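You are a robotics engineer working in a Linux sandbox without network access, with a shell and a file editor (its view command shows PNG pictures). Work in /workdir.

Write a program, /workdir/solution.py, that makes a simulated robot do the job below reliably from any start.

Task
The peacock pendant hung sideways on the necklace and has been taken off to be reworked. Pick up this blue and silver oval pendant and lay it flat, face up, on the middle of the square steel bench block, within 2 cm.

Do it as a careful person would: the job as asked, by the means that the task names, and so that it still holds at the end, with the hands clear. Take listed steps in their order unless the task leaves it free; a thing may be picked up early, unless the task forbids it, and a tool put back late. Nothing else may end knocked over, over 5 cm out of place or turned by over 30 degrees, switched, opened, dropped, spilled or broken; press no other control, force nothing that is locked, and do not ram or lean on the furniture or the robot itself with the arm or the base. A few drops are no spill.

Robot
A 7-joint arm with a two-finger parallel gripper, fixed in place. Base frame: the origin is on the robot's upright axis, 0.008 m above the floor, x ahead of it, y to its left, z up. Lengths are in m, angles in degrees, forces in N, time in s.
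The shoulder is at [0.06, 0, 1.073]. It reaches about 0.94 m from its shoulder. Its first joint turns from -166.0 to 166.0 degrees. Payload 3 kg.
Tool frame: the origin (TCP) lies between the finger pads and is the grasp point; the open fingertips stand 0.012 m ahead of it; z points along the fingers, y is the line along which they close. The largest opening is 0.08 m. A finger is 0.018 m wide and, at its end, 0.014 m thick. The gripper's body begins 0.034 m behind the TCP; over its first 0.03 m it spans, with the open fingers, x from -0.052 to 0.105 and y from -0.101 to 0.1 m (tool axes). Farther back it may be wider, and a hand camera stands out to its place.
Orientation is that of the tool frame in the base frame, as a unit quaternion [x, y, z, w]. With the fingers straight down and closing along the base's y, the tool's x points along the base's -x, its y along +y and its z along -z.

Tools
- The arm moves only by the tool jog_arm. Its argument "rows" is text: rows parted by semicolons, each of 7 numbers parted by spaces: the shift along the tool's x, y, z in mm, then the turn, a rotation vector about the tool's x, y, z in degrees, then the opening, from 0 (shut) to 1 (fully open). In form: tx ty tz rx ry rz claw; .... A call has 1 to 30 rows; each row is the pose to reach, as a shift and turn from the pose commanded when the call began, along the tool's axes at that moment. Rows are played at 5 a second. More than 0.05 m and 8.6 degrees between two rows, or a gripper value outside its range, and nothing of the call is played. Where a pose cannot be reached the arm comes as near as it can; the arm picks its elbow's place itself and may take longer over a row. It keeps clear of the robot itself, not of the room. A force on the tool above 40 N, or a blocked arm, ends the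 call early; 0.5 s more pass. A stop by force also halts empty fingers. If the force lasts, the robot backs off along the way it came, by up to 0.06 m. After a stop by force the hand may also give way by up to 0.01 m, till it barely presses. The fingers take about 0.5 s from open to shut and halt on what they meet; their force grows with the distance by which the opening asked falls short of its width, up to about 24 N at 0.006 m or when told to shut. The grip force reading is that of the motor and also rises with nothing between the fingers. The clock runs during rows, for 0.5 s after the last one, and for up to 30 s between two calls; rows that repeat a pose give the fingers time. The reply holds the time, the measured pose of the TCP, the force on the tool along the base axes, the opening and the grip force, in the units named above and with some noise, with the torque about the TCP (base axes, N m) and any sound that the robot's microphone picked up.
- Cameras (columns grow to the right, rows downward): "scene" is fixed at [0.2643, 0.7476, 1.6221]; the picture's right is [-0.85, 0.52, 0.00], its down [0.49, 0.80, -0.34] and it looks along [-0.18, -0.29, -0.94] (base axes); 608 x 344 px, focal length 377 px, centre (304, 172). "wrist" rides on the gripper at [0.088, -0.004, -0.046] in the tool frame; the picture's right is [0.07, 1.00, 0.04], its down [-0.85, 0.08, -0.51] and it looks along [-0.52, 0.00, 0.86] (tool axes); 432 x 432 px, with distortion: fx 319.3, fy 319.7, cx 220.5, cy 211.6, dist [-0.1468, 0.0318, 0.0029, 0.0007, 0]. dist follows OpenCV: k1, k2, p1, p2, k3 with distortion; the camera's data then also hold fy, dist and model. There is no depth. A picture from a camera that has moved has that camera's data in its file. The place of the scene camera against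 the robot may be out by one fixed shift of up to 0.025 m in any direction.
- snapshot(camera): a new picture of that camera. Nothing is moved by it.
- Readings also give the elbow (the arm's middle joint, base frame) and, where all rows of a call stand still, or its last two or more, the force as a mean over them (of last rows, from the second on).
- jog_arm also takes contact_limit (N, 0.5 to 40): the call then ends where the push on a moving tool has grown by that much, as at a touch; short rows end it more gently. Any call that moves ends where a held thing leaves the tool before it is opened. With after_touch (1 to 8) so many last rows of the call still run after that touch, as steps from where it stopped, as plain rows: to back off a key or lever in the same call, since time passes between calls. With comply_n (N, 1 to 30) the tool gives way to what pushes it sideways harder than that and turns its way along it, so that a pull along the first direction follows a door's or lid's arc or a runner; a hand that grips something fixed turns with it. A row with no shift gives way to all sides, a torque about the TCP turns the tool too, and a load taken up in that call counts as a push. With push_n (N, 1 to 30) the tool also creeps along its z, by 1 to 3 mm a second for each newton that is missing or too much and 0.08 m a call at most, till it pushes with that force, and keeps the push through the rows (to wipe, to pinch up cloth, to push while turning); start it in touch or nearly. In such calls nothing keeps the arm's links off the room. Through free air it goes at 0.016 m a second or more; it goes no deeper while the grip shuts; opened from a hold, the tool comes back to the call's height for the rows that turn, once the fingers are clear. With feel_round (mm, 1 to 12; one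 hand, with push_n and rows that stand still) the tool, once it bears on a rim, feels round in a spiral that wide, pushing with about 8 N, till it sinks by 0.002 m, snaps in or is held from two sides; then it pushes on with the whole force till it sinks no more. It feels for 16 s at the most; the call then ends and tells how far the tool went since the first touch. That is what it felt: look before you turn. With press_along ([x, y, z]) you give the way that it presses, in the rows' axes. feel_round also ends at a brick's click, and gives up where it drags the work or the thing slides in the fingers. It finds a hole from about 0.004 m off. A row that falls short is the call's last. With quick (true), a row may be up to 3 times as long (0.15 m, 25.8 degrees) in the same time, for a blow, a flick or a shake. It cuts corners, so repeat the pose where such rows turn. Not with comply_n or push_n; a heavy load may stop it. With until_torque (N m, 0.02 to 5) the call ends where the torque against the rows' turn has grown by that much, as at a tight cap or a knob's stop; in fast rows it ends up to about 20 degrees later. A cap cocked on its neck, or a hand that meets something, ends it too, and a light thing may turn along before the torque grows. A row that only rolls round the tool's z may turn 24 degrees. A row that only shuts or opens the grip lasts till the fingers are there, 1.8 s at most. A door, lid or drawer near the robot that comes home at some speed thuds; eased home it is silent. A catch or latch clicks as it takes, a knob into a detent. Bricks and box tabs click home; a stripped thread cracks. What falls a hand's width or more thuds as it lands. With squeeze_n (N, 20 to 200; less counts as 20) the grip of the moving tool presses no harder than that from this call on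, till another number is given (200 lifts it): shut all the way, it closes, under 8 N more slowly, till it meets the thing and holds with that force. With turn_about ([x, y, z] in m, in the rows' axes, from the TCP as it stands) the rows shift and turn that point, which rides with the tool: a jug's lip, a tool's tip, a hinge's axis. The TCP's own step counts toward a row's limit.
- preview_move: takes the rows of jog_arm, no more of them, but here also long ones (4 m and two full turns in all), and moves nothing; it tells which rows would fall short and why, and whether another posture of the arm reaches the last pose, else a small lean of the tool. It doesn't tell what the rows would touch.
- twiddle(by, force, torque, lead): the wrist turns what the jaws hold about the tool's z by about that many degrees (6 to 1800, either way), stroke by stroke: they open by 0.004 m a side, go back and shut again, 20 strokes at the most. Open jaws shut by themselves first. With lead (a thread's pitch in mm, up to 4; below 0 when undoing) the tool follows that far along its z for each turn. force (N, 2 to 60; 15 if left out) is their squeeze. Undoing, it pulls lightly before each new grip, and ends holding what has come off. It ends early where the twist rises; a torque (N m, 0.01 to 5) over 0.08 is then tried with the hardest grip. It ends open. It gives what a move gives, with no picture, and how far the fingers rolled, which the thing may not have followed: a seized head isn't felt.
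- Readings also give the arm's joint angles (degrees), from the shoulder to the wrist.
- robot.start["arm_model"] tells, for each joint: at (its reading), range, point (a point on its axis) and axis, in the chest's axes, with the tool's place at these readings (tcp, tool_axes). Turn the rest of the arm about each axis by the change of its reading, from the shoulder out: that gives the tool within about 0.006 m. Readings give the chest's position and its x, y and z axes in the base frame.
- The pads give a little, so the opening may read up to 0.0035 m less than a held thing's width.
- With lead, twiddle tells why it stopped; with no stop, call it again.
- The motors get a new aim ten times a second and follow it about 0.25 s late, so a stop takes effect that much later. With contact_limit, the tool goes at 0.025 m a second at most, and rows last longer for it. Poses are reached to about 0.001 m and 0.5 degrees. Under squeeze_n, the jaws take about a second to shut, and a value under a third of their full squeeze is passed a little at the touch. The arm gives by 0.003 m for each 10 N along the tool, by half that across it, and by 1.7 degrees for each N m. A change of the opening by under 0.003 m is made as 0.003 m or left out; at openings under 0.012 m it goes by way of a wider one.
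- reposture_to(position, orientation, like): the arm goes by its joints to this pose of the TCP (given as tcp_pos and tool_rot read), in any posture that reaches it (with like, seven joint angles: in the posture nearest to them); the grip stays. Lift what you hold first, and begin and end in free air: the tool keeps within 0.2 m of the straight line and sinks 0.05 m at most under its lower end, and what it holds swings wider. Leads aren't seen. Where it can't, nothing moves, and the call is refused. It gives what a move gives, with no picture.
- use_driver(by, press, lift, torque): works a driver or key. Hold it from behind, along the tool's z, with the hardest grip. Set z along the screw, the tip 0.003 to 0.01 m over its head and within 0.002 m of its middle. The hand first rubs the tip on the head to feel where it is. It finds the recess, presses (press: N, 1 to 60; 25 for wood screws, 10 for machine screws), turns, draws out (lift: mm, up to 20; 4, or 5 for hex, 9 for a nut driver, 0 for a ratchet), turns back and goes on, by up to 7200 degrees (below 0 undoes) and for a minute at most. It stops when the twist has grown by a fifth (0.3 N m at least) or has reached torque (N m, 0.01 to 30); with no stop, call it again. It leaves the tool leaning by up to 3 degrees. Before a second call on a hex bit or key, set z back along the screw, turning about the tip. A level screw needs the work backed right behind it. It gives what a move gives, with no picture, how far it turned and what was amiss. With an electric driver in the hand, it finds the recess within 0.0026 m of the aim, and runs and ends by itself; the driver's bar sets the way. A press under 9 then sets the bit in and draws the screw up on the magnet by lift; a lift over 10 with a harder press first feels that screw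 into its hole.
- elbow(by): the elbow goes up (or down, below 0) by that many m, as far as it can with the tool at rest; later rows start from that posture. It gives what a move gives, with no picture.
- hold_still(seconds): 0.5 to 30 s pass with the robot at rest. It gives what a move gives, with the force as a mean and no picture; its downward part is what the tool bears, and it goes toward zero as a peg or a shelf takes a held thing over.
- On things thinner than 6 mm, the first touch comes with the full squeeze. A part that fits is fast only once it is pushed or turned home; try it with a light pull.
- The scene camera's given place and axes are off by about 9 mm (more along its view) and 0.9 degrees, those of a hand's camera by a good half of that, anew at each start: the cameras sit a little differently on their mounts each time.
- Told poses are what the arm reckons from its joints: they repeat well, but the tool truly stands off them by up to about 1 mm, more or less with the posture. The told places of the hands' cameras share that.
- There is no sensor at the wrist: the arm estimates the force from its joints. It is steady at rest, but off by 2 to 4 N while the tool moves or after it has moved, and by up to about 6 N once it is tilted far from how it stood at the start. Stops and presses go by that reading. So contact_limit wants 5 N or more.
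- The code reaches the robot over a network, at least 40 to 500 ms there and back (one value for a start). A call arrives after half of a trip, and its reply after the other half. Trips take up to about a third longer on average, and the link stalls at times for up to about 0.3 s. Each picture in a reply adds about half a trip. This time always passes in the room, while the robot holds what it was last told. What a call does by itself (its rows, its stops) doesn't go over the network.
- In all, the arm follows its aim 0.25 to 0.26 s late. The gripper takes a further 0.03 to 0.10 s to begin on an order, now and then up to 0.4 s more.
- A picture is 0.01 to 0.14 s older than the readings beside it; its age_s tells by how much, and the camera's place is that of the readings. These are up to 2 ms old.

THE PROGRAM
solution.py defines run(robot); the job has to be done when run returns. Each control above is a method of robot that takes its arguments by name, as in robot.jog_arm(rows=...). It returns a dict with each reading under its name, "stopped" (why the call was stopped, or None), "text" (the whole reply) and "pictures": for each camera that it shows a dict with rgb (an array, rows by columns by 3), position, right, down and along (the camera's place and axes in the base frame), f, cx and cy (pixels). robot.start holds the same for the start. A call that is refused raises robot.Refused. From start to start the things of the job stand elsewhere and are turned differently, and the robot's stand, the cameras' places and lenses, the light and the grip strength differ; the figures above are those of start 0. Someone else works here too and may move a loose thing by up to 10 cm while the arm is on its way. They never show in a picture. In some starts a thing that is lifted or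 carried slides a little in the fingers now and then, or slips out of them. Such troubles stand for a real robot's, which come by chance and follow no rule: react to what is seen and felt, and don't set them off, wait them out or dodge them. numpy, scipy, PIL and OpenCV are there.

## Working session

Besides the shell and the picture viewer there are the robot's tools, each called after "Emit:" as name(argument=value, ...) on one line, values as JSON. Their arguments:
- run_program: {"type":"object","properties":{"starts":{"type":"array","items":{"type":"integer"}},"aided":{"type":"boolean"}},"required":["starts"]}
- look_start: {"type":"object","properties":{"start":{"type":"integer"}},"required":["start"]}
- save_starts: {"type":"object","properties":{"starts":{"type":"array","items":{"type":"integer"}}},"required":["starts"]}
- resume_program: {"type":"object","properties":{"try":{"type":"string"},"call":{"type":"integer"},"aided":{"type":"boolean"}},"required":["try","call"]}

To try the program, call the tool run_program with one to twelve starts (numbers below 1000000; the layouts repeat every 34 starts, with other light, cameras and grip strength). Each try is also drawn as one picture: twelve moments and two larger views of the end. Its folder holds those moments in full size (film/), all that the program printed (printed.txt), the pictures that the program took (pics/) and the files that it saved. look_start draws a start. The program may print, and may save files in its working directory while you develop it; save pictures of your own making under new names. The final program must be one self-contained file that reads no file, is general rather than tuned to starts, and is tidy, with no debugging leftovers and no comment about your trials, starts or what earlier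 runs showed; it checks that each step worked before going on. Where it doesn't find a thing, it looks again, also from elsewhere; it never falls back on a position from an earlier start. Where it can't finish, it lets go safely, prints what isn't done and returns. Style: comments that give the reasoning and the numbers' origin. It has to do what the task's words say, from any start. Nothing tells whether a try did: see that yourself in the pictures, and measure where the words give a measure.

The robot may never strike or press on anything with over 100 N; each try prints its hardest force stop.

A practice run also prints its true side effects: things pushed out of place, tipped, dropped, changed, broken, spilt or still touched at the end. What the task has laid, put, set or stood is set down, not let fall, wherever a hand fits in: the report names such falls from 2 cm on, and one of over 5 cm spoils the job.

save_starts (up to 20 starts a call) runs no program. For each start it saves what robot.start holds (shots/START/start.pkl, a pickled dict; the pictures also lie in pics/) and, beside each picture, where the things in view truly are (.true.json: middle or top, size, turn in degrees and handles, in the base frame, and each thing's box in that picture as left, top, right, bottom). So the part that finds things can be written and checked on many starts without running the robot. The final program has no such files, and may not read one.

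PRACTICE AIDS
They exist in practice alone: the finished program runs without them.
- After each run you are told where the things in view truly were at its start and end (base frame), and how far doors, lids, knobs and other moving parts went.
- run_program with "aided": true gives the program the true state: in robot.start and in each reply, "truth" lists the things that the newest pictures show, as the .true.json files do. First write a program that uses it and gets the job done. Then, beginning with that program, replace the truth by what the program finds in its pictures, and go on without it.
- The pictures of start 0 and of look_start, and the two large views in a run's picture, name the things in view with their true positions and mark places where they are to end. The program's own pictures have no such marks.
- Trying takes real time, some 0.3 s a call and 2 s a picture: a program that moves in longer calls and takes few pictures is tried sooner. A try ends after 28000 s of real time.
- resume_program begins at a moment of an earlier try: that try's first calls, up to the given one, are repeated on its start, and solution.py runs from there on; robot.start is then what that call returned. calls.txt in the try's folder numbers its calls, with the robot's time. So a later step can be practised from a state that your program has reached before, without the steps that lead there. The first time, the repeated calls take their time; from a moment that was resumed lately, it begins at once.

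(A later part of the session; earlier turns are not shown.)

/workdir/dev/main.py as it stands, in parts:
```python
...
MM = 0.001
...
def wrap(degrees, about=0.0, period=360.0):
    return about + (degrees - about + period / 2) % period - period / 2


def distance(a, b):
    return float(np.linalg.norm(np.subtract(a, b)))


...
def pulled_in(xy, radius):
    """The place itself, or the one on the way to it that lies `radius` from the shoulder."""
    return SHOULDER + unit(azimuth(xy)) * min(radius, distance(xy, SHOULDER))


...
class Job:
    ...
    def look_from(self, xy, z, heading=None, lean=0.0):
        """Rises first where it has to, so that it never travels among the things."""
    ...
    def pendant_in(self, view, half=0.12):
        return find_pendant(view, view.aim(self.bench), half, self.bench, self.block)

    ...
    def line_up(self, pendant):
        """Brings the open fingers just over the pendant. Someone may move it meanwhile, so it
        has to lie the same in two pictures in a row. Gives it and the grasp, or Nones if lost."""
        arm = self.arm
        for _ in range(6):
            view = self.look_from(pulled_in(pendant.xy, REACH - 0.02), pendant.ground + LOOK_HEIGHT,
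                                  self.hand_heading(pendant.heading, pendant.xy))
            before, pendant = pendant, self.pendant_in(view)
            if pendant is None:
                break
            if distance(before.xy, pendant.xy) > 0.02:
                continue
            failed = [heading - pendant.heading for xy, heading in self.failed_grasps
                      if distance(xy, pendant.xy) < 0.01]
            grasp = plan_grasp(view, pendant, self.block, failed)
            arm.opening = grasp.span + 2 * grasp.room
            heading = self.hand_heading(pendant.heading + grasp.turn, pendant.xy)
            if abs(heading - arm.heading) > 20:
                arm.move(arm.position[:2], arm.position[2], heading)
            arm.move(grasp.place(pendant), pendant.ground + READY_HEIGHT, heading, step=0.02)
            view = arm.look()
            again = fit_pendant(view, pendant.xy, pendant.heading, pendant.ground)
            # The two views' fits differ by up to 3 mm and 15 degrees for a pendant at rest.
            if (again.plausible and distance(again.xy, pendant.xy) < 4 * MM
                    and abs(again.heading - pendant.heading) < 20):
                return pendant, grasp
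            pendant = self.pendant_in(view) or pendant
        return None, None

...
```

```bash
cd /workdir && sed -n 300,690p dev/main.py
```

```text
                      for n in (normal, -normal)]
        scores.append((np.mean(sides, 0) + np.min(sides, 0)) / 2 - busy)
    return [(score, Block(xy, heading, bench + BLOCK_HEIGHT))
            for score, xy, heading in top.peaks(scores, headings, BLOCK_SIDE, 3)]


def block_support(view, block):
    """How well, 0 to 1, the sides that the hand leaves in view lie where they were (to 3 mm)."""
    top = TopView(view, block.xy, BLOCK_SIDE, MM, block.top)
    gx, gy = slopes(top.colour)
    seen = cv2.erode(np.float32(top.seen), np.ones((9, 9)))
    support = []
    for normal in unit(block.heading + np.arange(4) * 90):
        points = block.xy + side_points(normal, 30)
        points = points[top.sample(seen, points) > 0.99]
        if len(points) >= 10:
            edges = straight_edges(gx, gy, normal)
            support.append(max(top.sample(edges, points + normal * d * MM).mean() for d in range(-3, 4)))
    return min(support, default=0.0)


# ---------------------------------------------------------------- the pendant

@dataclass
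class Pendant:
    xy: np.ndarray      # the stone's middle
    ground: float       # the height of what it lies on
    heading: float      # of its long axis
    outline: float      # how much of its rim lies on the oval, 0 to 1
    blue: float         # the share of the oval that is deep blue
    bare: float         # the share that has the stone's own tint, however dull the light makes it

    @property
    def plausible(self):
        # The peacock hides up to half of the rim. Other things fit the oval by under 0.3,
        # and between that and 0.4 the colour decides.
        return self.outline + min(self.blue, 0.1) > 0.4

    @property
    def face_up(self):
        # The silver peacock hides a good half of the face; the back is bare stone.
        return self.bare < 0.66


def oval(heading, count, scale=1.0):
    """Points round the stone's rim, from its middle, and their outward normals."""
    a, b = STONE_AXES
    t = unit(np.arange(count) * 360 / count)
    axes = unit([heading, heading + 90])
    normals = t * [b, a] / np.linalg.norm(t * [b, a], axis=1)[:, None]
    return t * [a * scale, b * scale] @ axes, normals @ axes


def in_oval(offsets, heading, a, b):
    return np.hypot(offsets @ unit(heading) / a, offsets @ unit(heading + 90) / b) < 1


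def blueness(colour):
    return colour[..., 2] - (colour[..., 0] + colour[..., 1]) / 2


def stone_slopes(colour):
    """Slopes of how much a cell looks like the stone: bluer than the ground, and dark in red."""
    return slopes(np.clip(blueness(colour), 0, 0.5) + 0.6 * np.clip(-colour[..., 0], 0, 1.5))


def guess_pendant(view, centre, half, ground, count):
    """The best (score, place, heading) for a dark, bluish oval of the pendant's size."""
    top = TopView(view, centre, half, 1.5 * MM, ground + RIM_HEIGHT)
    colour = top.against_ground()
    gx, gy = stone_slopes(colour)
    # Copper discs are as large and as dark, but red.
    tint = np.clip(0.6 + 3 * blur(blueness(colour), 4), 0.1, 1)
    # Parts of the pliers and of the robot fit the oval too, but go on beyond it.
    unlike_ground = np.minimum(np.abs(colour).max(2) / 0.5, 1)
    beyond = np.mean([top.shifted(unlike_ground, p) for p in 25 * MM * unit(np.arange(0, 360, 20))], 0)
    headings, scores = np.arange(0, 180, 20), []
    for heading in headings:
        rim = [top.shifted(np.tanh(np.maximum(-gx * n[0] - gy * n[1], 0) / 0.04), p)
               for p, n in zip(*oval(heading, 16))]
        scores.append(np.mean(rim, 0) * tint * (1 - 0.7 * beyond))
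    return top.peaks(scores, headings, 30 * MM, count)


def fit_pendant(view, xy, heading, ground):
    """Fits the oval to the stone's rim near a guess, in a hand camera's picture."""
    top = TopView(view, xy, 45 * MM, 0.5 * MM, ground + RIM_HEIGHT)
    colour = blur(top.against_ground(), 1)
    blue = np.clip(blueness(colour) / 0.5, 0, 1)
    gx, gy = stone_slopes(colour)

    def outline(p):  # p: shift in mm, turn in steps of 5 degrees, size in steps of 5 %
        points, normals = oval(heading + 5 * p[2], 64, 1 + 0.05 * p[3])
        points = points + xy + p[:2] * MM
        inward = -top.sample(gx, points) * normals[:, 0] - top.sample(gy, points) * normals[:, 1]
        spilt = top.sample(blue, points + normals * 1.5 * MM)
        return np.mean(np.tanh(np.maximum(inward, 0) / 0.06) - 0.7 * spilt)

    starts = [np.array([*p, 0.0]) for p in product(range(-4, 5, 2), range(-4, 5, 2), range(-9, 10, 3))]
    fits = [minimize(lambda p: 0.04 * p[3] ** 2 - outline(p), start, method="Nelder-Mead",
                     options={"initial_simplex": start + np.vstack([np.zeros(4), np.eye(4)]),
                              "xatol": 0.05, "fatol": 1e-3})
            for start in sorted(starts, key=outline)[-4:]]
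    p = min(fits, key=lambda fit: fit.fun).x
    middle, turned = xy + p[:2] * MM, heading + 5 * p[2]
    # The stone is much darker than the bench, which the purple pliers' handles are not.
    deep_blue = (blue > 0.5) & (colour[..., 0] < -0.5)
    inside = in_oval(top.xy - middle, turned, *(0.9 * np.array(STONE_AXES)))
    tint = blueness(colour)[inside]
    return Pendant(middle, ground, turned, outline(p), deep_blue[inside].mean(),
                   np.mean(tint > 0.4 * np.percentile(tint, 90)))


def find_pendant(view, centre, half, bench, block):
    """The pendant in a hand camera's picture, on the block or else on the bench, or None."""
    def best(ground, middle, span, possible):
        fits = [fit_pendant(view, xy, heading, ground)
                for _, xy, heading in guess_pendant(view, middle, span, ground, 4) if possible(xy)]
        return max((p for p in fits if p.plausible), key=lambda p: p.outline + min(p.blue, 0.3), default=None)

    # It may overhang the block by half. One that lies behind the block shows in nearly the same
    # place, but with that half of its rim hidden.
    on_block = best(block.top, block.xy, BLOCK_SIDE, lambda xy: block.covers(xy, 6 * MM))
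    if on_block and block.covers(on_block.xy, (2 if on_block.outline > 0.45 else -4) * MM):
        return on_block
    return best(bench, centre, half, lambda xy: not block.covers(xy))


def stone_side(view, tcp, heading):
    """On which side along the tool's y, 1 or -1, the back of a pendant held on edge lies: the
    blue stone rests on one pad and the peacock on the other."""
    top = TopView(view, tcp[:2], 20 * MM, 0.5 * MM, tcp[2] - 4 * MM)
    across = (top.xy - tcp[:2]) @ unit(heading + 90)
    blue = blueness(top.colour)
    blue = np.clip(blue - np.median(blue) - 0.2, 0, 0.3) * (np.abs(across) < PENDANT_HEIGHT)
    return 1 if (blue * across).sum() > 0 else -1


# ---------------------------------------------------------------- the grasp

@dataclass
class Grasp:
    turn: float         # of the hand from the pendant's long axis
    shift: float        # along the pads, from the pendant's middle
    room: float         # between each open finger and the pendant

    @property
    def span(self):
        """The pendant's width along the line in which the fingers close."""
        c, s = unit(self.turn)
        return 2 * float(np.hypot(STONE_AXES[1] * c, PENDANT_LENGTH / 2 * s))

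    def place(self, pendant):
        return pendant.xy + self.shift * unit(pendant.heading + self.turn)


def clutter(view, pendant, block):
    """A top view about the pendant, and its cells where something else stands."""
    top = TopView(view, pendant.xy, 0.07, MM, pendant.ground + RIM_HEIGHT)
    if pendant.ground == block.top:
        return top, np.zeros_like(top.seen)
    colour = blur(top.against_ground(), 0.8)
    tinted = np.linalg.norm(colour - colour.mean(2, keepdims=True), axis=2) > 0.15
    # Shadows are dark too, so grey things are told by their sharp edges: 6 % a mm and more.
    sharp = np.hypot(*slopes(top.colour.mean(2))) > 0.06
    taken = (tinted | sharp) & top.seen
    # The pendant itself, with 5 mm for its shadow; its top shows further from the camera than it is.
    lean = view.carried_to(pendant.xy, pendant.ground + PENDANT_HEIGHT, pendant.ground + RIM_HEIGHT) - pendant.xy
    for part, scale in ((0, 1), (0.4, 0.95), (1, 0.75)):
        taken &= ~in_oval(top.xy - pendant.xy - part * lean, pendant.heading,
                          scale * PENDANT_LENGTH / 2 + 5 * MM, scale * STONE_AXES[1] + 5 * MM)
    # A 6 mm bead covers some 28 cells; specks of under a third of that are the bench's grain.
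    _, labels, stats, _ = cv2.connectedComponentsWithStats(np.uint8(taken))
    taken &= stats[labels, cv2.CC_STAT_AREA] >= 9
    return top, taken | block.covers(top.xy, 2 * MM)


def plan_grasp(view, pendant, block, failed):
    """The grasp whose fingers come down and close over bare bench. It is best straight across
    the stone's middle with room to spare; `failed` holds the turns that didn't work here."""
    top, taken = clutter(view, pendant, block)
    cells = top.xy[taken]

    def cost(grasp):
        heading = pendant.heading + grasp.turn
        offsets = np.abs((cells - grasp.place(pendant)) @ unit([heading, heading + 90]).T)
        gaps = (offsets - [FINGER_WIDTH / 2, grasp.span / 2 + grasp.room + FINGER_THICKNESS]).max(1)
        # Each square mm under a finger counts in full, and less so up to 3 mm beside it.
        crowding = np.clip(1 - gaps / (3 * MM), 0, 1).sum()
        awkward = 0.4 * abs(grasp.turn) + 2 * abs(grasp.shift) / MM - 0.8 * grasp.room / MM
        # Two failures outweigh a turn by 30 degrees.
        tried = 10 * sum(abs(wrap(grasp.turn - turn, period=180)) < 25 for turn in failed)
        # The hand leans along its heading, so only the outward part of that adds to the reach.
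        outwards = abs(unit(heading) @ unit(azimuth(pendant.xy)))
        beyond = distance(grasp.place(pendant), SHOULDER) - REACH - MOST_LEAN * LEAN_GAIN * outwards ** 2
        return crowding + awkward + tried + 10 * max(beyond / MM, 0)

    # The hand is placed to about 2 mm, so 3 mm is the least room; a 4 mm shift leaves the
    # stone's widest point well on the 18 mm pads.
    return min((Grasp(turn, shift * MM, room * MM) for turn, shift, room in
                product(range(-80, 91, 10), (0, -2, 2, -4, 4), (7, 5, 3))), key=cost)


# ---------------------------------------------------------------- the arm

FINGERS_DOWN = Rotation.from_euler("Y", 180, degrees=True)


def hand_rotation(heading, lean=0.0, roll=0.0):
    """Fingers down, with the camera looking along `heading`. `lean` turns the camera towards
    straight down, and `roll` raises the finger on the tool's +y side."""
    return Rotation.from_euler("ZYX", [heading, lean, roll], degrees=True) * FINGERS_DOWN


def free_heading(heading, xy):
    """The same heading, counted so that a turn to it stays in the last joint's range. That joint
    reads about azimuth less heading, and the middle of its range is -45 degrees."""
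    return wrap(heading, azimuth(xy) + 45)


def reaching_lean(xy, heading):
    """The lean that points the fingers outwards to a place beyond their upright reach. It is
    twice the least, which then also does for a heading 45 degrees off the arm's line."""
    needed = max(distance(xy, SHOULDER) - REACH, 0) / LEAN_GAIN
    return np.clip(-2 * needed * unit(heading) @ unit(azimuth(xy)), -MOST_LEAN_ON_CAMERA, MOST_LEAN)


class Arm:
    def __init__(self, robot):
        self.robot = robot
        self.state = robot.start
        self.opening = FULL_OPENING  # as last asked for
        self.mount = np.zeros(6)

    @property
    def position(self):
        return np.array(self.state["tcp_pos"])

    @property
    def rotation(self):
        return Rotation.from_quat(self.state["tool_rot"])

    @property
    def angles(self):
        """Heading, lean and roll."""
        heading, lean, roll = (self.rotation * FINGERS_DOWN.inv()).as_euler("ZYX", degrees=True)
        return np.array([free_heading(heading, self.position), lean, roll])

    @property
    def heading(self):
        return self.angles[0]

    @property
    def width(self):
        return self.state["gripper_width"]

    @property
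    def tips(self):
        """The height of the fingertips' lowest corner."""
        corner = [FINGER_WIDTH / 2, self.width / 2 + FINGER_THICKNESS, TIP]
        return self.position[2] - np.abs(self.rotation.as_matrix()[2]) @ corner

    @property
    def holding(self):
        # Less than 4 mm is the wire or the loop at most, even with the pads' give.
        return self.opening == 0 and self.width > 4 * MM

    @property
    def on_edge(self):
        """The pendant is held by its two faces, and not across its rim."""
        return self.holding and self.width < PENDANT_HEIGHT + 2 * MM

    @property
    def across_rim(self):
        # The reading may fall short of the stone's width by the pads' 3.5 mm of give.
        return self.holding and self.width > 2 * STONE_AXES[1] - 5 * MM

    def play(self, rows, **options):
        """Plays rows of (shift in m, turn in degrees, opening in m). True unless it was stopped."""
        text = ";".join(" ".join(f"{v:.3f}" for v in (*np.divide(shift, MM), *turn, opening / FULL_OPENING))
                        for shift, turn, opening in rows)
        self.state = self.robot.jog_arm(rows=text, **options)
        return not self.state["stopped"]

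    def move(self, xy, z, heading=None, lean=0.0, roll=0.0, step=0.04, **options):
        """Goes in a straight line, by `step` a row. True unless it was stopped. The rows are
        reckoned from the measured pose, as a stop or the end of its reach resets the arm's aim."""
        start, goal = self.position, np.array([*xy, z])
        first = self.angles
        heading = first[0] if heading is None else free_heading(heading, xy)
        last = np.array([heading, lean + reaching_lean(xy, heading), roll])
        # Rows may turn 8.6 degrees; 20 of them at 7.5 keep a call under half a turn.
        count = int(np.ceil(max(distance(start, goal) / step, distance(first, last) / 7.5, 1)))
        for parts in np.array_split(np.arange(1, count + 1) / count, np.ceil(count / 20)):
            here, back = self.position, self.rotation.inv()
            if parts[0] > 1 / count:
                start_gap = distance(here, start + (goal - start) * (parts[0] - 1 / count))
                if start_gap > 8 * MM:
                    return False
            rows = [(back.apply(start + (goal - start) * part - here),
                     (back * hand_rotation(*(first + (last - first) * part))).as_rotvec(degrees=True),
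                     self.opening) for part in parts]
            if not self.play(rows + rows[-1:], **options):  # the repeated row lets it come to rest
                return False
        return True

    def take_posture(self, joints):
        """Goes by its joints, to the pose that the arm's model gives for these angles."""
        model = self.robot.start["arm_model"]
        tcp, tool = np.array(model["tcp"]), Rotation.from_matrix(np.transpose(model["tool_axes"]))
        for k in reversed(range(len(joints))):
            turn = Rotation.from_rotvec(np.multiply(model["axis"][k], joints[k] - model["at"][k]), degrees=True)
            tcp, tool = model["point"][k] + turn.apply(tcp - model["point"][k]), turn * tool
        self.state = self.robot.reposture_to(position=(tcp + self.state["chest position"]).tolist(),
                                             orientation=tool.as_quat().tolist(), like=list(map(float, joints)))

    def unfold(self, out):
        """Takes the working posture towards azimuth `out`: elbow up, fingers down, 1 m high."""
        working = [out, 5, 0, 120, 0, 55, 0]
        try:
            self.take_posture(working)
        except self.robot.Refused:
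            # The arm may start hooked behind the camera mast on its stand. It then swings its
            # forearm off the mast, stretches up and back, and turns round on the mast's inner side.
            joints = np.array(self.state["joint angles"], float)
            base, swung = joints[0], joints[2] + 35
            for goal in ([base, joints[1], swung, *joints[3:]], [base, -30, swung, 30, 0, 100, 45],
                         [base, -30, 0, 30, 0, 100, 45], [base, -30, 0, 130, 0, 70, 0], working):
                # In legs of 45 degrees the tool stays well within the 0.2 m that it may stray.
                for leg in np.linspace(joints, goal, int(np.abs(goal - joints).max() / 45) + 2)[1:]:
                    self.take_posture(leg)
                joints = np.array(goal, float)

    def rise(self, height, step=0.02):
        """Straight back along the fingers."""
        count = max(int(np.ceil(height / step)), 1)
        return self.play([((0, 0, -height * (k + 1) / count), (0, 0, 0), self.opening) for k in range(count)])

    def touch_down(self, xy, z, roll=0.0):
        """Sinks towards z until it touches. True if it did. Rows of 2.5 mm keep the touch light."""
        return not self.move(xy, z, roll=roll, step=2.5 * MM, contact_limit=TOUCH)

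    def set_opening(self, opening):
        """By 6 mm a row, so that the fingers meet and leave the pendant slowly."""
        steps = np.linspace(self.width, opening, int(abs(opening - self.width) / (6 * MM)) + 2)[1:]
        self.opening = opening
        return self.play([((0, 0, 0), (0, 0, 0), np.clip(w, 0, FULL_OPENING)) for w in (*steps, opening)])

    def look(self):
        """A picture by the hand camera, with the fingers and what they hold marked as hidden."""
        picture = self.robot.snapshot(camera="wrist")["pictures"]["wrist"]
        inner = self.width / 2
        # With 3 mm to spare. The fingers spread outwards on their way to the gripper's body.
        x, outer = FINGER_WIDTH / 2 + 3 * MM, inner + FINGER_THICKNESS + 3 * MM
        finger = [*product((-x, x), (inner - 3 * MM, outer), (TIP + 3 * MM, -TIP)),
                  *product((-x, x), (outer, outer + 0.03), (-0.034,))]
        hidden = [np.array(finger) * [1, side, 1] for side in (-1, 1)]
        if self.opening == 0:
            x = PENDANT_LENGTH / 2 + 3 * MM
            hidden.append(np.array(list(product((-x, x), (-inner, inner), (0, TIP + 3 * MM)))))
        return View(picture, self.mount, [self.position + self.rotation.apply(h) for h in hidden])


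# ---------------------------------------------------------------- the job

class Job:
    def __init__(self, robot):
        self.robot = robot
        self.arm = Arm(robot)
        self.scene = View(robot.start["pictures"]["scene"])
        self.bench = USUAL_BENCH
        self.block = None
        self.failed_grasps = []  # (the pendant's place, the hand's heading)

    def look_from(self, xy, z, heading=None, lean=0.0):
        """Rises first where it has to, so that it never travels among the things."""
        arm = self.arm
        safe = min(z, self.bench + LOOK_HEIGHT)
        if arm.position[2] < safe - 5 * MM:
            arm.rise(safe - arm.position[2])
        arm.move(xy, z, azimuth(xy) if heading is None else heading, lean)
        return arm.look()

    # ---- finding things

    def scene_hints(self, thing):
        """Places within reach where the scene picture may show the thing, best first."""
        centre = self.scene.aim(self.bench)
        if thing == "block":
            places = [block.xy for _, block in find_blocks(self.scene, centre, 0.45, 2 * MM, self.bench)]
        else:
```

```bash
cd /workdir && cat dev/pv.py; cat dev/summ.py; ls runs | tail -5; python dev/pv.py 030_start27:27,28,29
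```

```text
# python dev/pv.py RUN:V,V : candidates of the pendant finder and the pictures
import sys,pickle,numpy as np,cv2,re
sys.path.insert(0,'/workdir/dev')
import main as M
from main import *
out=[]
for a in sys.argv[1:]:
    run,ns=a.split(':'); d=pickle.load(open('runs/'+run+'/views.pkl','rb')); L=open('runs/'+run+'/log.txt').read()
    for n in ns.split(','):
        v=d['views'][int(n)]; V=M.View(v['picture'],d['mount'],v['hidden']); bench=d['bench']; block=Block(**d['block'])
        i=L.find('pendant_in (,V%s'%n); m=re.findall(r'Block\(\[(.*?)\],(.*?),(.*?)\)',L[:i])
        if m: block=Block(np.array(m[-1][0].split(),float),float(m[-1][1]),block.top)
        im=np.uint8(255*np.clip(v['picture']['rgb']/np.percentile(v['picture']['rgb'],99),0,1)**0.8)[:,:,::-1].copy()
        im=cv2.resize(im,None,fx=1.2,fy=1.2)
        for ground, middle, span in ((bench, V.aim(bench), 0.12), (block.top, block.xy, BLOCK_SIDE)):
            for sc, xy, heading in guess_pendant(V, middle, span, ground, 2):
                p=fit_pendant(V,xy,heading,ground)
                e=np.abs((V.carried_to(p.xy,ground+RIM_HEIGHT,block.top+RIM_HEIGHT)-block.xy)@unit([block.heading,block.heading+90]).T).max()
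                print(run[:3],n,'blk' if ground>bench else 'ben','g%.2f'%sc,np.round(p.xy,3),'h%.0f o%.2f b%.2f edge %.0f'%(p.heading,p.outline,p.blue,e/MM))
        cv2.putText(im,run[-6:]+' V'+n,(5,15),0,0.5,(0,255,255)); out.append(im)
while len(out)%3 and len(out)>3: out.append(np.zeros_like(out[0]))
cv2.imwrite('/tmp/c.png',np.vstack([np.hstack(out[i:i+3]) for i in range(0,len(out),3)]))
import sys,re,glob
for r in sorted(glob.glob('runs/%s_start*'%sys.argv[1]),key=lambda r:int(r.split('start')[1])):
    if len(sys.argv)>2 and r.split('start')[1] not in sys.argv[2:]: continue
    L=open(r+'/log.txt').read().split('\n'); out=[]
    for i,l in enumerate(L):
        if l.startswith('plan_grasp'): out.append('G'+l.split('Grasp')[1].strip())
        elif l.startswith('pendant_in'):
            m=re.search(r'Pendant\(\[(.*?)\],(.*?),(.*?),(.*?),(.*?)[,)]',l); v=re.search(r'V\d+',l).group(0)
            out.append(v+':'+('%.3f,%.3f,h%.0f,o%.2f,b%.2f'%(*map(float,m.group(1).split()),*map(float,m.groups()[2:])) if m else 'NONE'))
        elif l.startswith('pick_up'): out.append('pick:'+l.split('->')[1].strip()+' '+re.search(r'w0\.\d+',L[i-1]).group(0))
        elif l.startswith('carry'): out.append('carry:'+l.split('->')[1].strip()[0]+' '+[re.search(r'w-?0\.\d+',x).group(0) for x in L[:i] if x.startswith('play')][-1])
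        elif l.startswith('set_down'): out.append('set:'+l.split('->')[1].strip()[0])
        elif l.startswith('stand_on'): out.append('EDGE:'+l.split('->')[1].strip())
        elif l.startswith('lay_over'): out.append('LAY')
        elif l.startswith('DROP'): out.append('\n  '+l)
        elif 'REACH' in l: out.append('REACH')
        elif l.startswith('block_in') and 'None' in l: out.append('noblock')
        elif l.startswith('calibrate') and 'None' in l: out.append('nocal')
        elif 'left the tool' in l: out.append('SLIP')
    print(r.split('start')[1],' '.join(out))
028_start28
029_start28
030_start26
030_start27
030_start28
030 27 ben g0.69 [0.351 0.748] h66 o0.75 b0.52 edge 44
030 27 ben g0.47 [0.412 0.84 ] h89 o0.12 b0.00 edge 111
030 27 blk g0.64 [0.348 0.738] h47 o0.59 b0.44 edge 42
030 27 blk g0.26 [0.4   0.712] h142 o0.09 b0.00 edge 18
030 28 ben g0.53 [0.351 0.75 ] h65 o0.59 b0.30 edge 47
030 28 ben g0.34 [0.304 0.812] h83 o0.09 b0.00 edge 108
030 28 blk g0.49 [0.356 0.757] h52 o0.50 b0.30 edge 45
030 28 blk g0.24 [0.348 0.702] h98 o0.03 b0.00 edge 25
030 29 ben g0.26 [0.412 0.844] h90 o0.15 b0.00 edge 103
030 29 ben g0.26 [0.34  0.759] h-10 o0.23 b0.07 edge 39
030 29 blk g0.26 [0.356 0.701] h44 o0.06 b0.00 edge 17
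030 29 blk g0.21 [0.37  0.728] h1 o0.25 b0.07 edge 18
```

View /tmp/c.png

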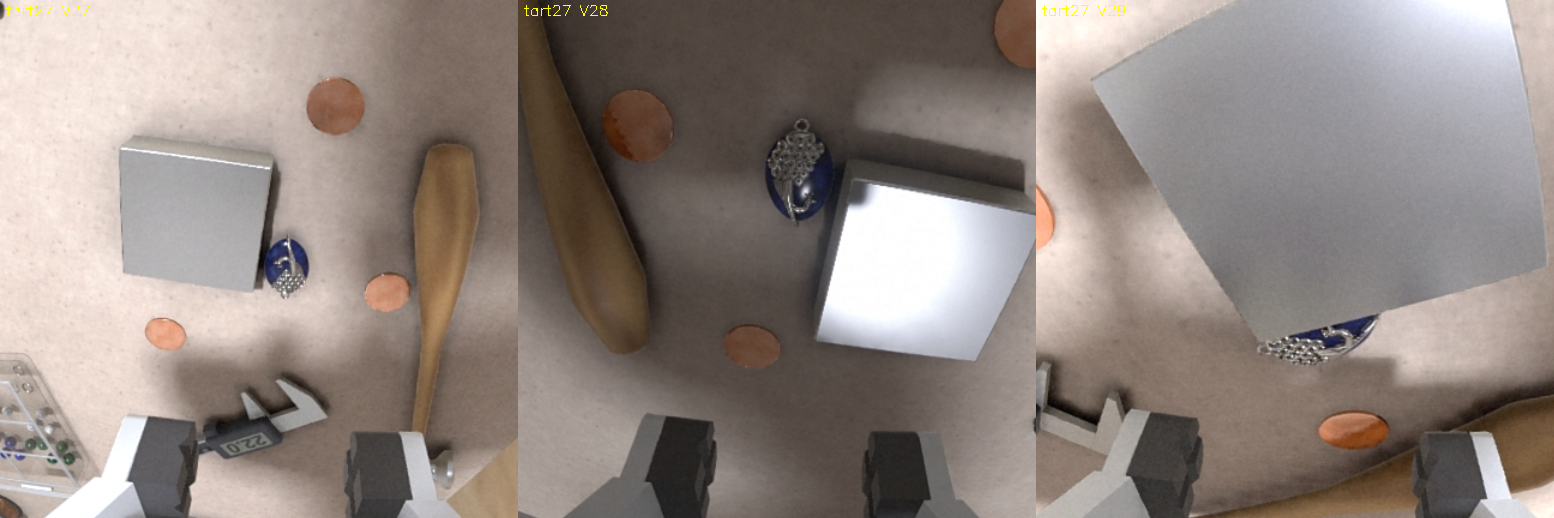

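```bash
cd /workdir && python dev/summ.py 030 26 28; cat runs/030_start28/printed.txt; ls runs/030_start28
```

```text
26 V6:0.338,0.351,h-6,o0.72,b0.51 V7:0.338,0.351,h-7,o0.61,b0.50 G(0,0,0.007) pick:True w0.0205 SLIP carry:F w0.0000 V9:0.336,0.584,h38,o0.67,b0.50 V10:0.336,0.584,h39,o0.69,b0.54 G(0,0,0.007) pick:True w0.0205 carry:T w0.0205 set:T V13:0.331,0.719,h68,o0.60,b0.48 V14:0.331,0.719,h69,o0.60,b0.48 V15:0.331,0.718,h69,o0.59,b0.51 G(0,0,0.007) pick:True w0.0205 carry:T w0.0205 
  DROP 0 V18:0.364,0.787,h52,o0.78,b0.98 V19:0.363,0.786,h43,o0.67,b0.98 G(30,-0.004,0.003) pick:True w0.0220 carry:T w0.0220 set:T V22:0.332,0.718,h62,o0.48,b0.84 V23:0.332,0.719,h64,o0.44,b0.79 G(0,0,0.007) EDGE:None V25:0.319,0.661,h2,o0.41,b0.87 V26:0.322,0.663,h11,o0.77,b0.98 G(60,-0.004,0.007) V27:0.321,0.666,h38,o0.68,b0.99 V28:0.321,0.664,h20,o0.85,b0.99 G(50,-0.004,0.007) pick:True w0.0101 carry:T w0.0101 LAY set:T V32:0.323,0.716,h154,o0.61,b0.27 V33:0.323,0.716,h153,o0.61,b0.26 V34:0.322,0.716,h154,o0.61,b0.27 G(0,0,0.007) pick:True w0.0205 carry:T w0.0205 REACH 
  DROP 1 REACH V37:0.342,0.720,h69,o0.68,b0.31 V38:0.342,0.721,h68,o0.66,b0.32 G(0,0,0.007) pick:True w0.0209 carry:T w0.0209 set:T V41:0.327,0.721,h71,o0.70,b0.31 V42:0.328,0.721,h70,o0.69,b0.31 V43:0.328,0.721,h71,o0.66,b0.32 G(0,0,0.007) pick:True w0.0205 SLIP carry:F w0.0000 
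  DROP 2 V45:0.332,0.720,h71,o0.71,b0.31 V46:0.332,0.720,h71,o0.68,b0.32 G(0,0,0.007) pick:True w0.0209 carry:T w0.0209 set:T V49:0.326,0.721,h70,o0.71,b0.32 V50:0.326,0.721,h70,o0.70,b0.32 V51:0.326,0.721,h69,o0.69,b0.32 G(0,0,0.007) pick:True w0.0209 carry:T w0.0209 
  DROP 3 V54:0.382,0.778,h-11,o0.79,b0.93 V55:0.380,0.778,h-8,o0.86,b0.96 G(-80,0,0.005) V56:0.383,0.776,h17,o0.66,b0.97 V57:0.380,0.777,h-1,o0.85,b1.00 G(80,0,0.007) V58:0.381,0.775,h23,o0.77,b1.00 V59:0.380,0.777,h-1,o0.86,b1.00 G(80,0,0.007) V60:0.381,0.775,h20,o0.77,b1.00 V61:0.380,0.777,h-0,o0.87,b1.00 G(80,0,0.007) pick:False w0.0518 V63:0.370,0.754,h70,o0.83,b0.99 V64:0.370,0.754,h70,o0.83,b0.99 G(-30,0,0.007) SLIP pick:True w0.0122 carry:T w0.0101 LAY set:T V68:0.329,0.713,h-16,o0.67,b0.30 V69:0.329,0.713,h-16,o0.67,b0.29 V70:0.329,0.713,h-13,o0.68,b0.21 G(0,0,0.007) pick:True w0.0205 carry:T w0.0205 
  DROP 4 V73:0.335,0.697,h69,o0.72,b0.30 V74:0.335,0.697,h68,o0.69,b0.31 G(0,0,0.007) pick:True w0.0205 carry:T w0.0205 set:T V77:0.326,0.718,h71,o0.71,b0.32
28 V6:0.180,0.641,h22,o0.66,b0.31 V7:0.180,0.641,h21,o0.73,b0.32 G(0,0,0.007) V8:0.141,0.701,h27,o0.46,b0.16 V9:0.141,0.701,h23,o0.72,b0.31 G(0,0,0.007) pick:True w0.0207 carry:T w0.0203 set:T V12:0.332,0.668,h68,o0.70,b0.29 V13:0.332,0.668,h69,o0.71,b0.29 V14:0.332,0.669,h68,o0.69,b0.28 G(0,0,0.007) pick:True w0.0207 carry:T w0.0207 
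  DROP 0 V17:0.344,0.694,h67,o0.71,b0.32 V18:0.345,0.694,h68,o0.70,b0.30 G(0,0,0.007) pick:True w0.0207 carry:T w0.0207 set:T V21:0.333,0.669,h69,o0.72,b0.29 V22:0.333,0.669,h69,o0.72,b0.28 V23:0.333,0.669,h70,o0.66,b0.28 G(0,0,0.007) pick:True w0.0203 carry:T w0.0203 REACH REACH 
  DROP 1 REACH V26:0.385,0.637,h50,o0.92,b0.99 V27:0.383,0.634,h42,o0.65,b0.92 G(-50,0,0.007) pick:True w0.0090 carry:T w0.0074 LAY set:T V31:0.344,0.665,h148,o0.55,b0.43 V32:0.344,0.665,h150,o0.56,b0.46 G(0,0,0.007) pick:True w0.0203 carry:T w0.0203 set:T V35:0.330,0.665,h64,o0.60,b0.45 V36:0.330,0.665,h64,o0.62,b0.45 V37:0.330,0.666,h65,o0.65,b0.45 G(0,0,0.007) pick:True w0.0207 carry:T w0.0207 
  DROP 2 REACH V40:0.368,0.644,h48,o0.64,b0.48 V41:0.369,0.646,h49,o0.63,b0.22 G(-80,0.004,0.007) pick:True w0.0355 carry:T w0.0355 set:T V44:0.333,0.670,h149,o0.48,b0.38 V45:0.332,0.671,h141,o0.48,b0.40 V46:0.332,0.670,h147,o0.61,b0.25 G(0,0,0.007) pick:True w0.0199 carry:T w0.0199 
  DROP 3 V49:0.378,0.608,h62,o0.92,b0.99 V50:0.378,0.608,h66,o0.85,b0.99 G(0,0,0.007) pick:True w0.0203 carry:T w0.0203 set:T V53:0.330,0.666,h69,o0.82,b0.99 V54:0.330,0.665,h69,o0.81,b1.00 G(0,0,0.007) EDGE:-1 carry:T w0.0101 LAY set:T V57:0.314,0.670,h175,o0.67,b0.27 V58:0.315,0.669,h179,o0.66,b0.11 G(0,0,0.007) pick:True w0.0199 carry:T w0.0199 set:T V61:0.330,0.665,h68,o0.70,b0.24 V62:0.330,0.665,h67,o0.70,b0.24 V63:0.330,0.665,h67,o0.70,b0.22 G(0,0,0.007) pick:True w0.0203 carry:T w0.0203 
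  DROP 4 V66:0.298,0.639,h86,o0.39,b0.36 V67:0.298,0.635,h120,o0.53,b0.43 G(-60,-0.004,0.005) pick:True w0.0211 carry:T w0.0211 set:T V70:0.331,0.664,h85,o0.67,b0.25
0 ([27.0, 5.0], 'z24 tilt 0') seen up -> ([3.0, -1.0], 'z24 tilt 0') 23s
1 ([3.0, -62.0], 'z3 tilt 167') seen DOWN -> ([0.0, -0.0], 'z24 tilt 0') 63s
2 ([5.0, -44.0], 'z5 tilt 0') seen up -> ([5.0, 2.0], 'z24 tilt 0') 34s
3 ([-23.0, -73.0], 'z3 tilt 167') seen DOWN -> ([-0.0, -1.0], 'z24 tilt 0') 80s
4 ([-43.0, 8.0], 'z5 tilt 0') seen up -> ([-1.0, 1.0], 'z24 tilt 0') 26s
calls.txt
film
film.png
log.txt
pics
printed.txt
solution.py
views.pkl
```

```bash
cd /workdir && python dev/pv.py 030_start28:12,26,49,66,67,70 > /dev/null
```

```text
(no output)
```

View /tmp/c.png

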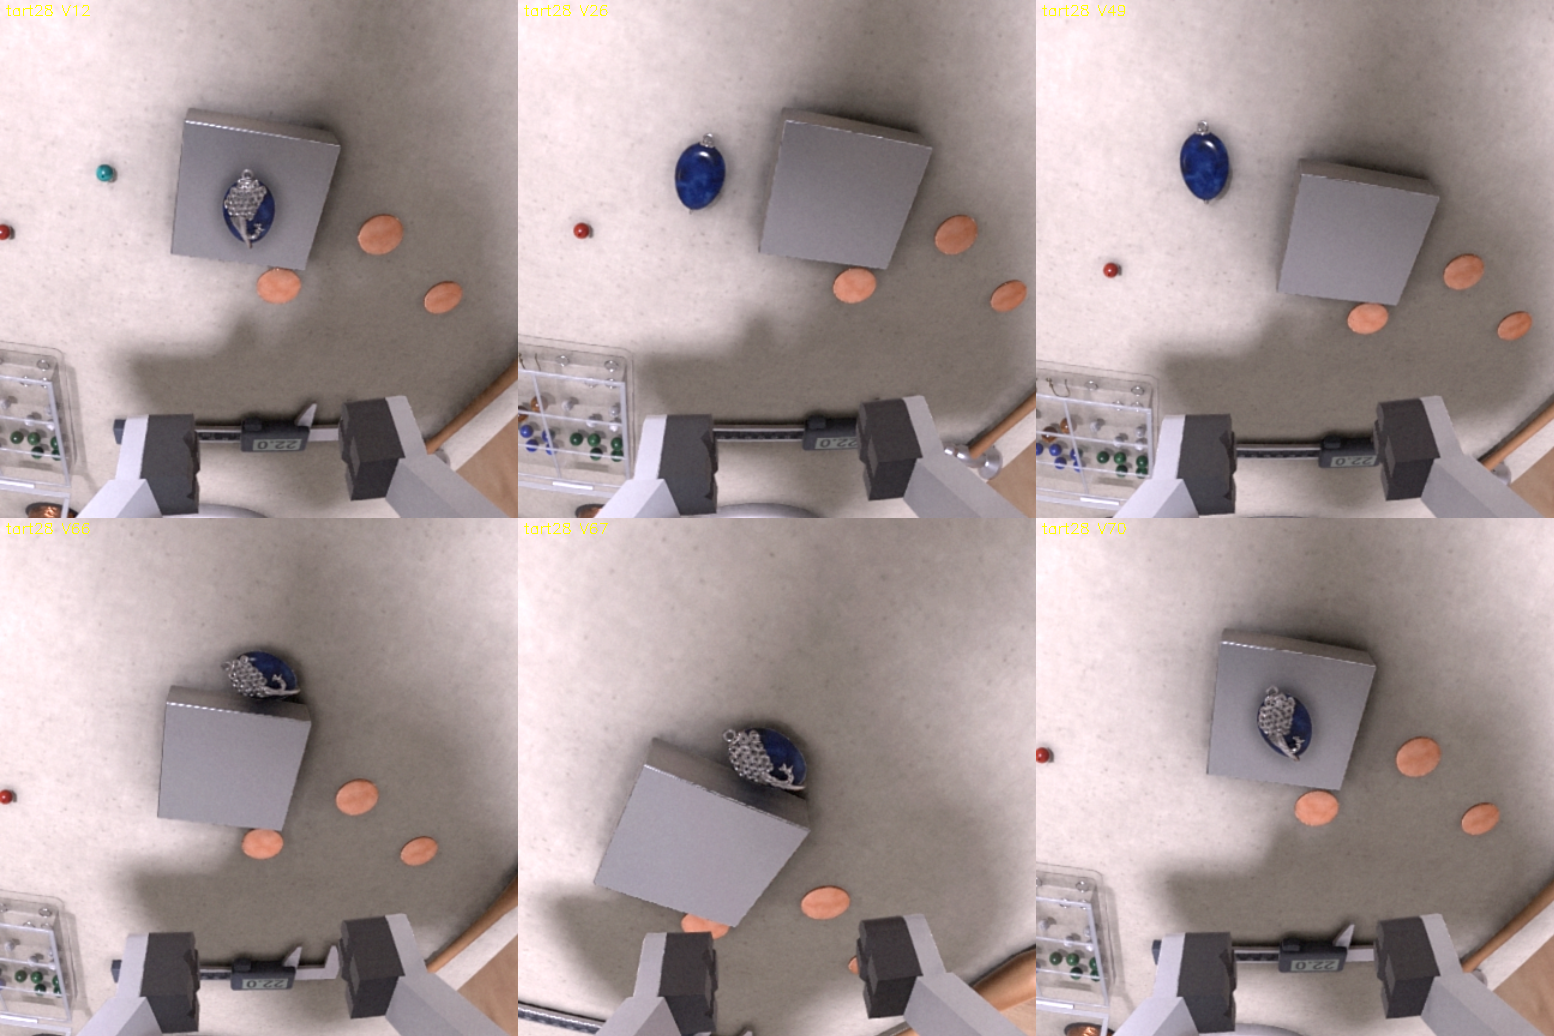

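```bash
cd /workdir && cp dev/main.py dev/main_v4.py && python - <<'E'
s=open('dev/main.py').read()
s=s.replace('''        return self.bare < 0.66

''','''        return self.bare < 0.66

    def lies_like(self, other):
        # The fits from two views differ by up to 3 mm and 15 degrees for a pendant at rest.
        return (other is not None and other.plausible and distance(self.xy, other.xy) < 4 * MM
                and abs(wrap(self.heading - other.heading, period=180)) < 20)

''',1)
s=s.replace('''        arm = self.arm
        for _ in range(6):
            view = self.look_from(pulled_in(pendant.xy''','''        arm, earlier = self.arm, None
        for _ in range(6):
            view = self.look_from(pulled_in(pendant.xy''',1)
s=s.replace('''            before, pendant = pendant, self.pendant_in(view)
            if pendant is None:
                break
            if distance(before.xy, pendant.xy) > 0.02:
                continue
''','''            aimed_at, pendant = pendant, self.pendant_in(view)
            if pendant is None:
                break
            if distance(aimed_at.xy, pendant.xy) > 0.02:  # it is measured best in the picture's middle
                continue
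''',1)
s=s.replace('''            # The two views' fits differ by up to 3 mm and 15 degrees for a pendant at rest.
            if (again.plausible and distance(again.xy, pendant.xy) < 4 * MM
                    and abs(again.heading - pendant.heading) < 20):
                return pendant, grasp
            pendant = self.pendant_in(view) or pendant
''','''            # The block may hide it from this low; then the last two pictures from higher up decide.
            if pendant.lies_like(again) or pendant.lies_like(earlier):
                return pendant, grasp
            earlier, pendant = pendant, self.pendant_in(view) or pendant
''',1)
open('dev/main.py','w').write(s)
E
diff dev/main.py dev/main_v4.py; cat dev/main.py dev/trace.py > solution.py; python -c "import ast;ast.parse(open('solution.py').read())"
```

```text
343,347d342
<     def lies_like(self, other):
<         # The fits from two views differ by up to 3 mm and 15 degrees for a pendant at rest.
<         return (other is not None and other.plausible and distance(self.xy, other.xy) < 4 * MM
<                 and abs(wrap(self.heading - other.heading, period=180)) < 20)
< 
782c777
<         arm, earlier = self.arm, None
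---
>         arm = self.arm
786c781
<             aimed_at, pendant = pendant, self.pendant_in(view)
---
>             before, pendant = pendant, self.pendant_in(view)
789c784
<             if distance(aimed_at.xy, pendant.xy) > 0.02:  # it is measured best in the picture's middle
---
>             if distance(before.xy, pendant.xy) > 0.02:
801,802c796,798
<             # The block may hide it from this low; then the last two pictures from higher up decide.
<             if pendant.lies_like(again) or pendant.lies_like(earlier):
---
>             # The two views' fits differ by up to 3 mm and 15 degrees for a pendant at rest.
>             if (again.plausible and distance(again.xy, pendant.xy) < 4 * MM
>                     and abs(again.heading - pendant.heading) < 20):
804c800
<             earlier, pendant = pendant, self.pendant_in(view) or pendant
---
>             pendant = self.pendant_in(view) or pendant
```

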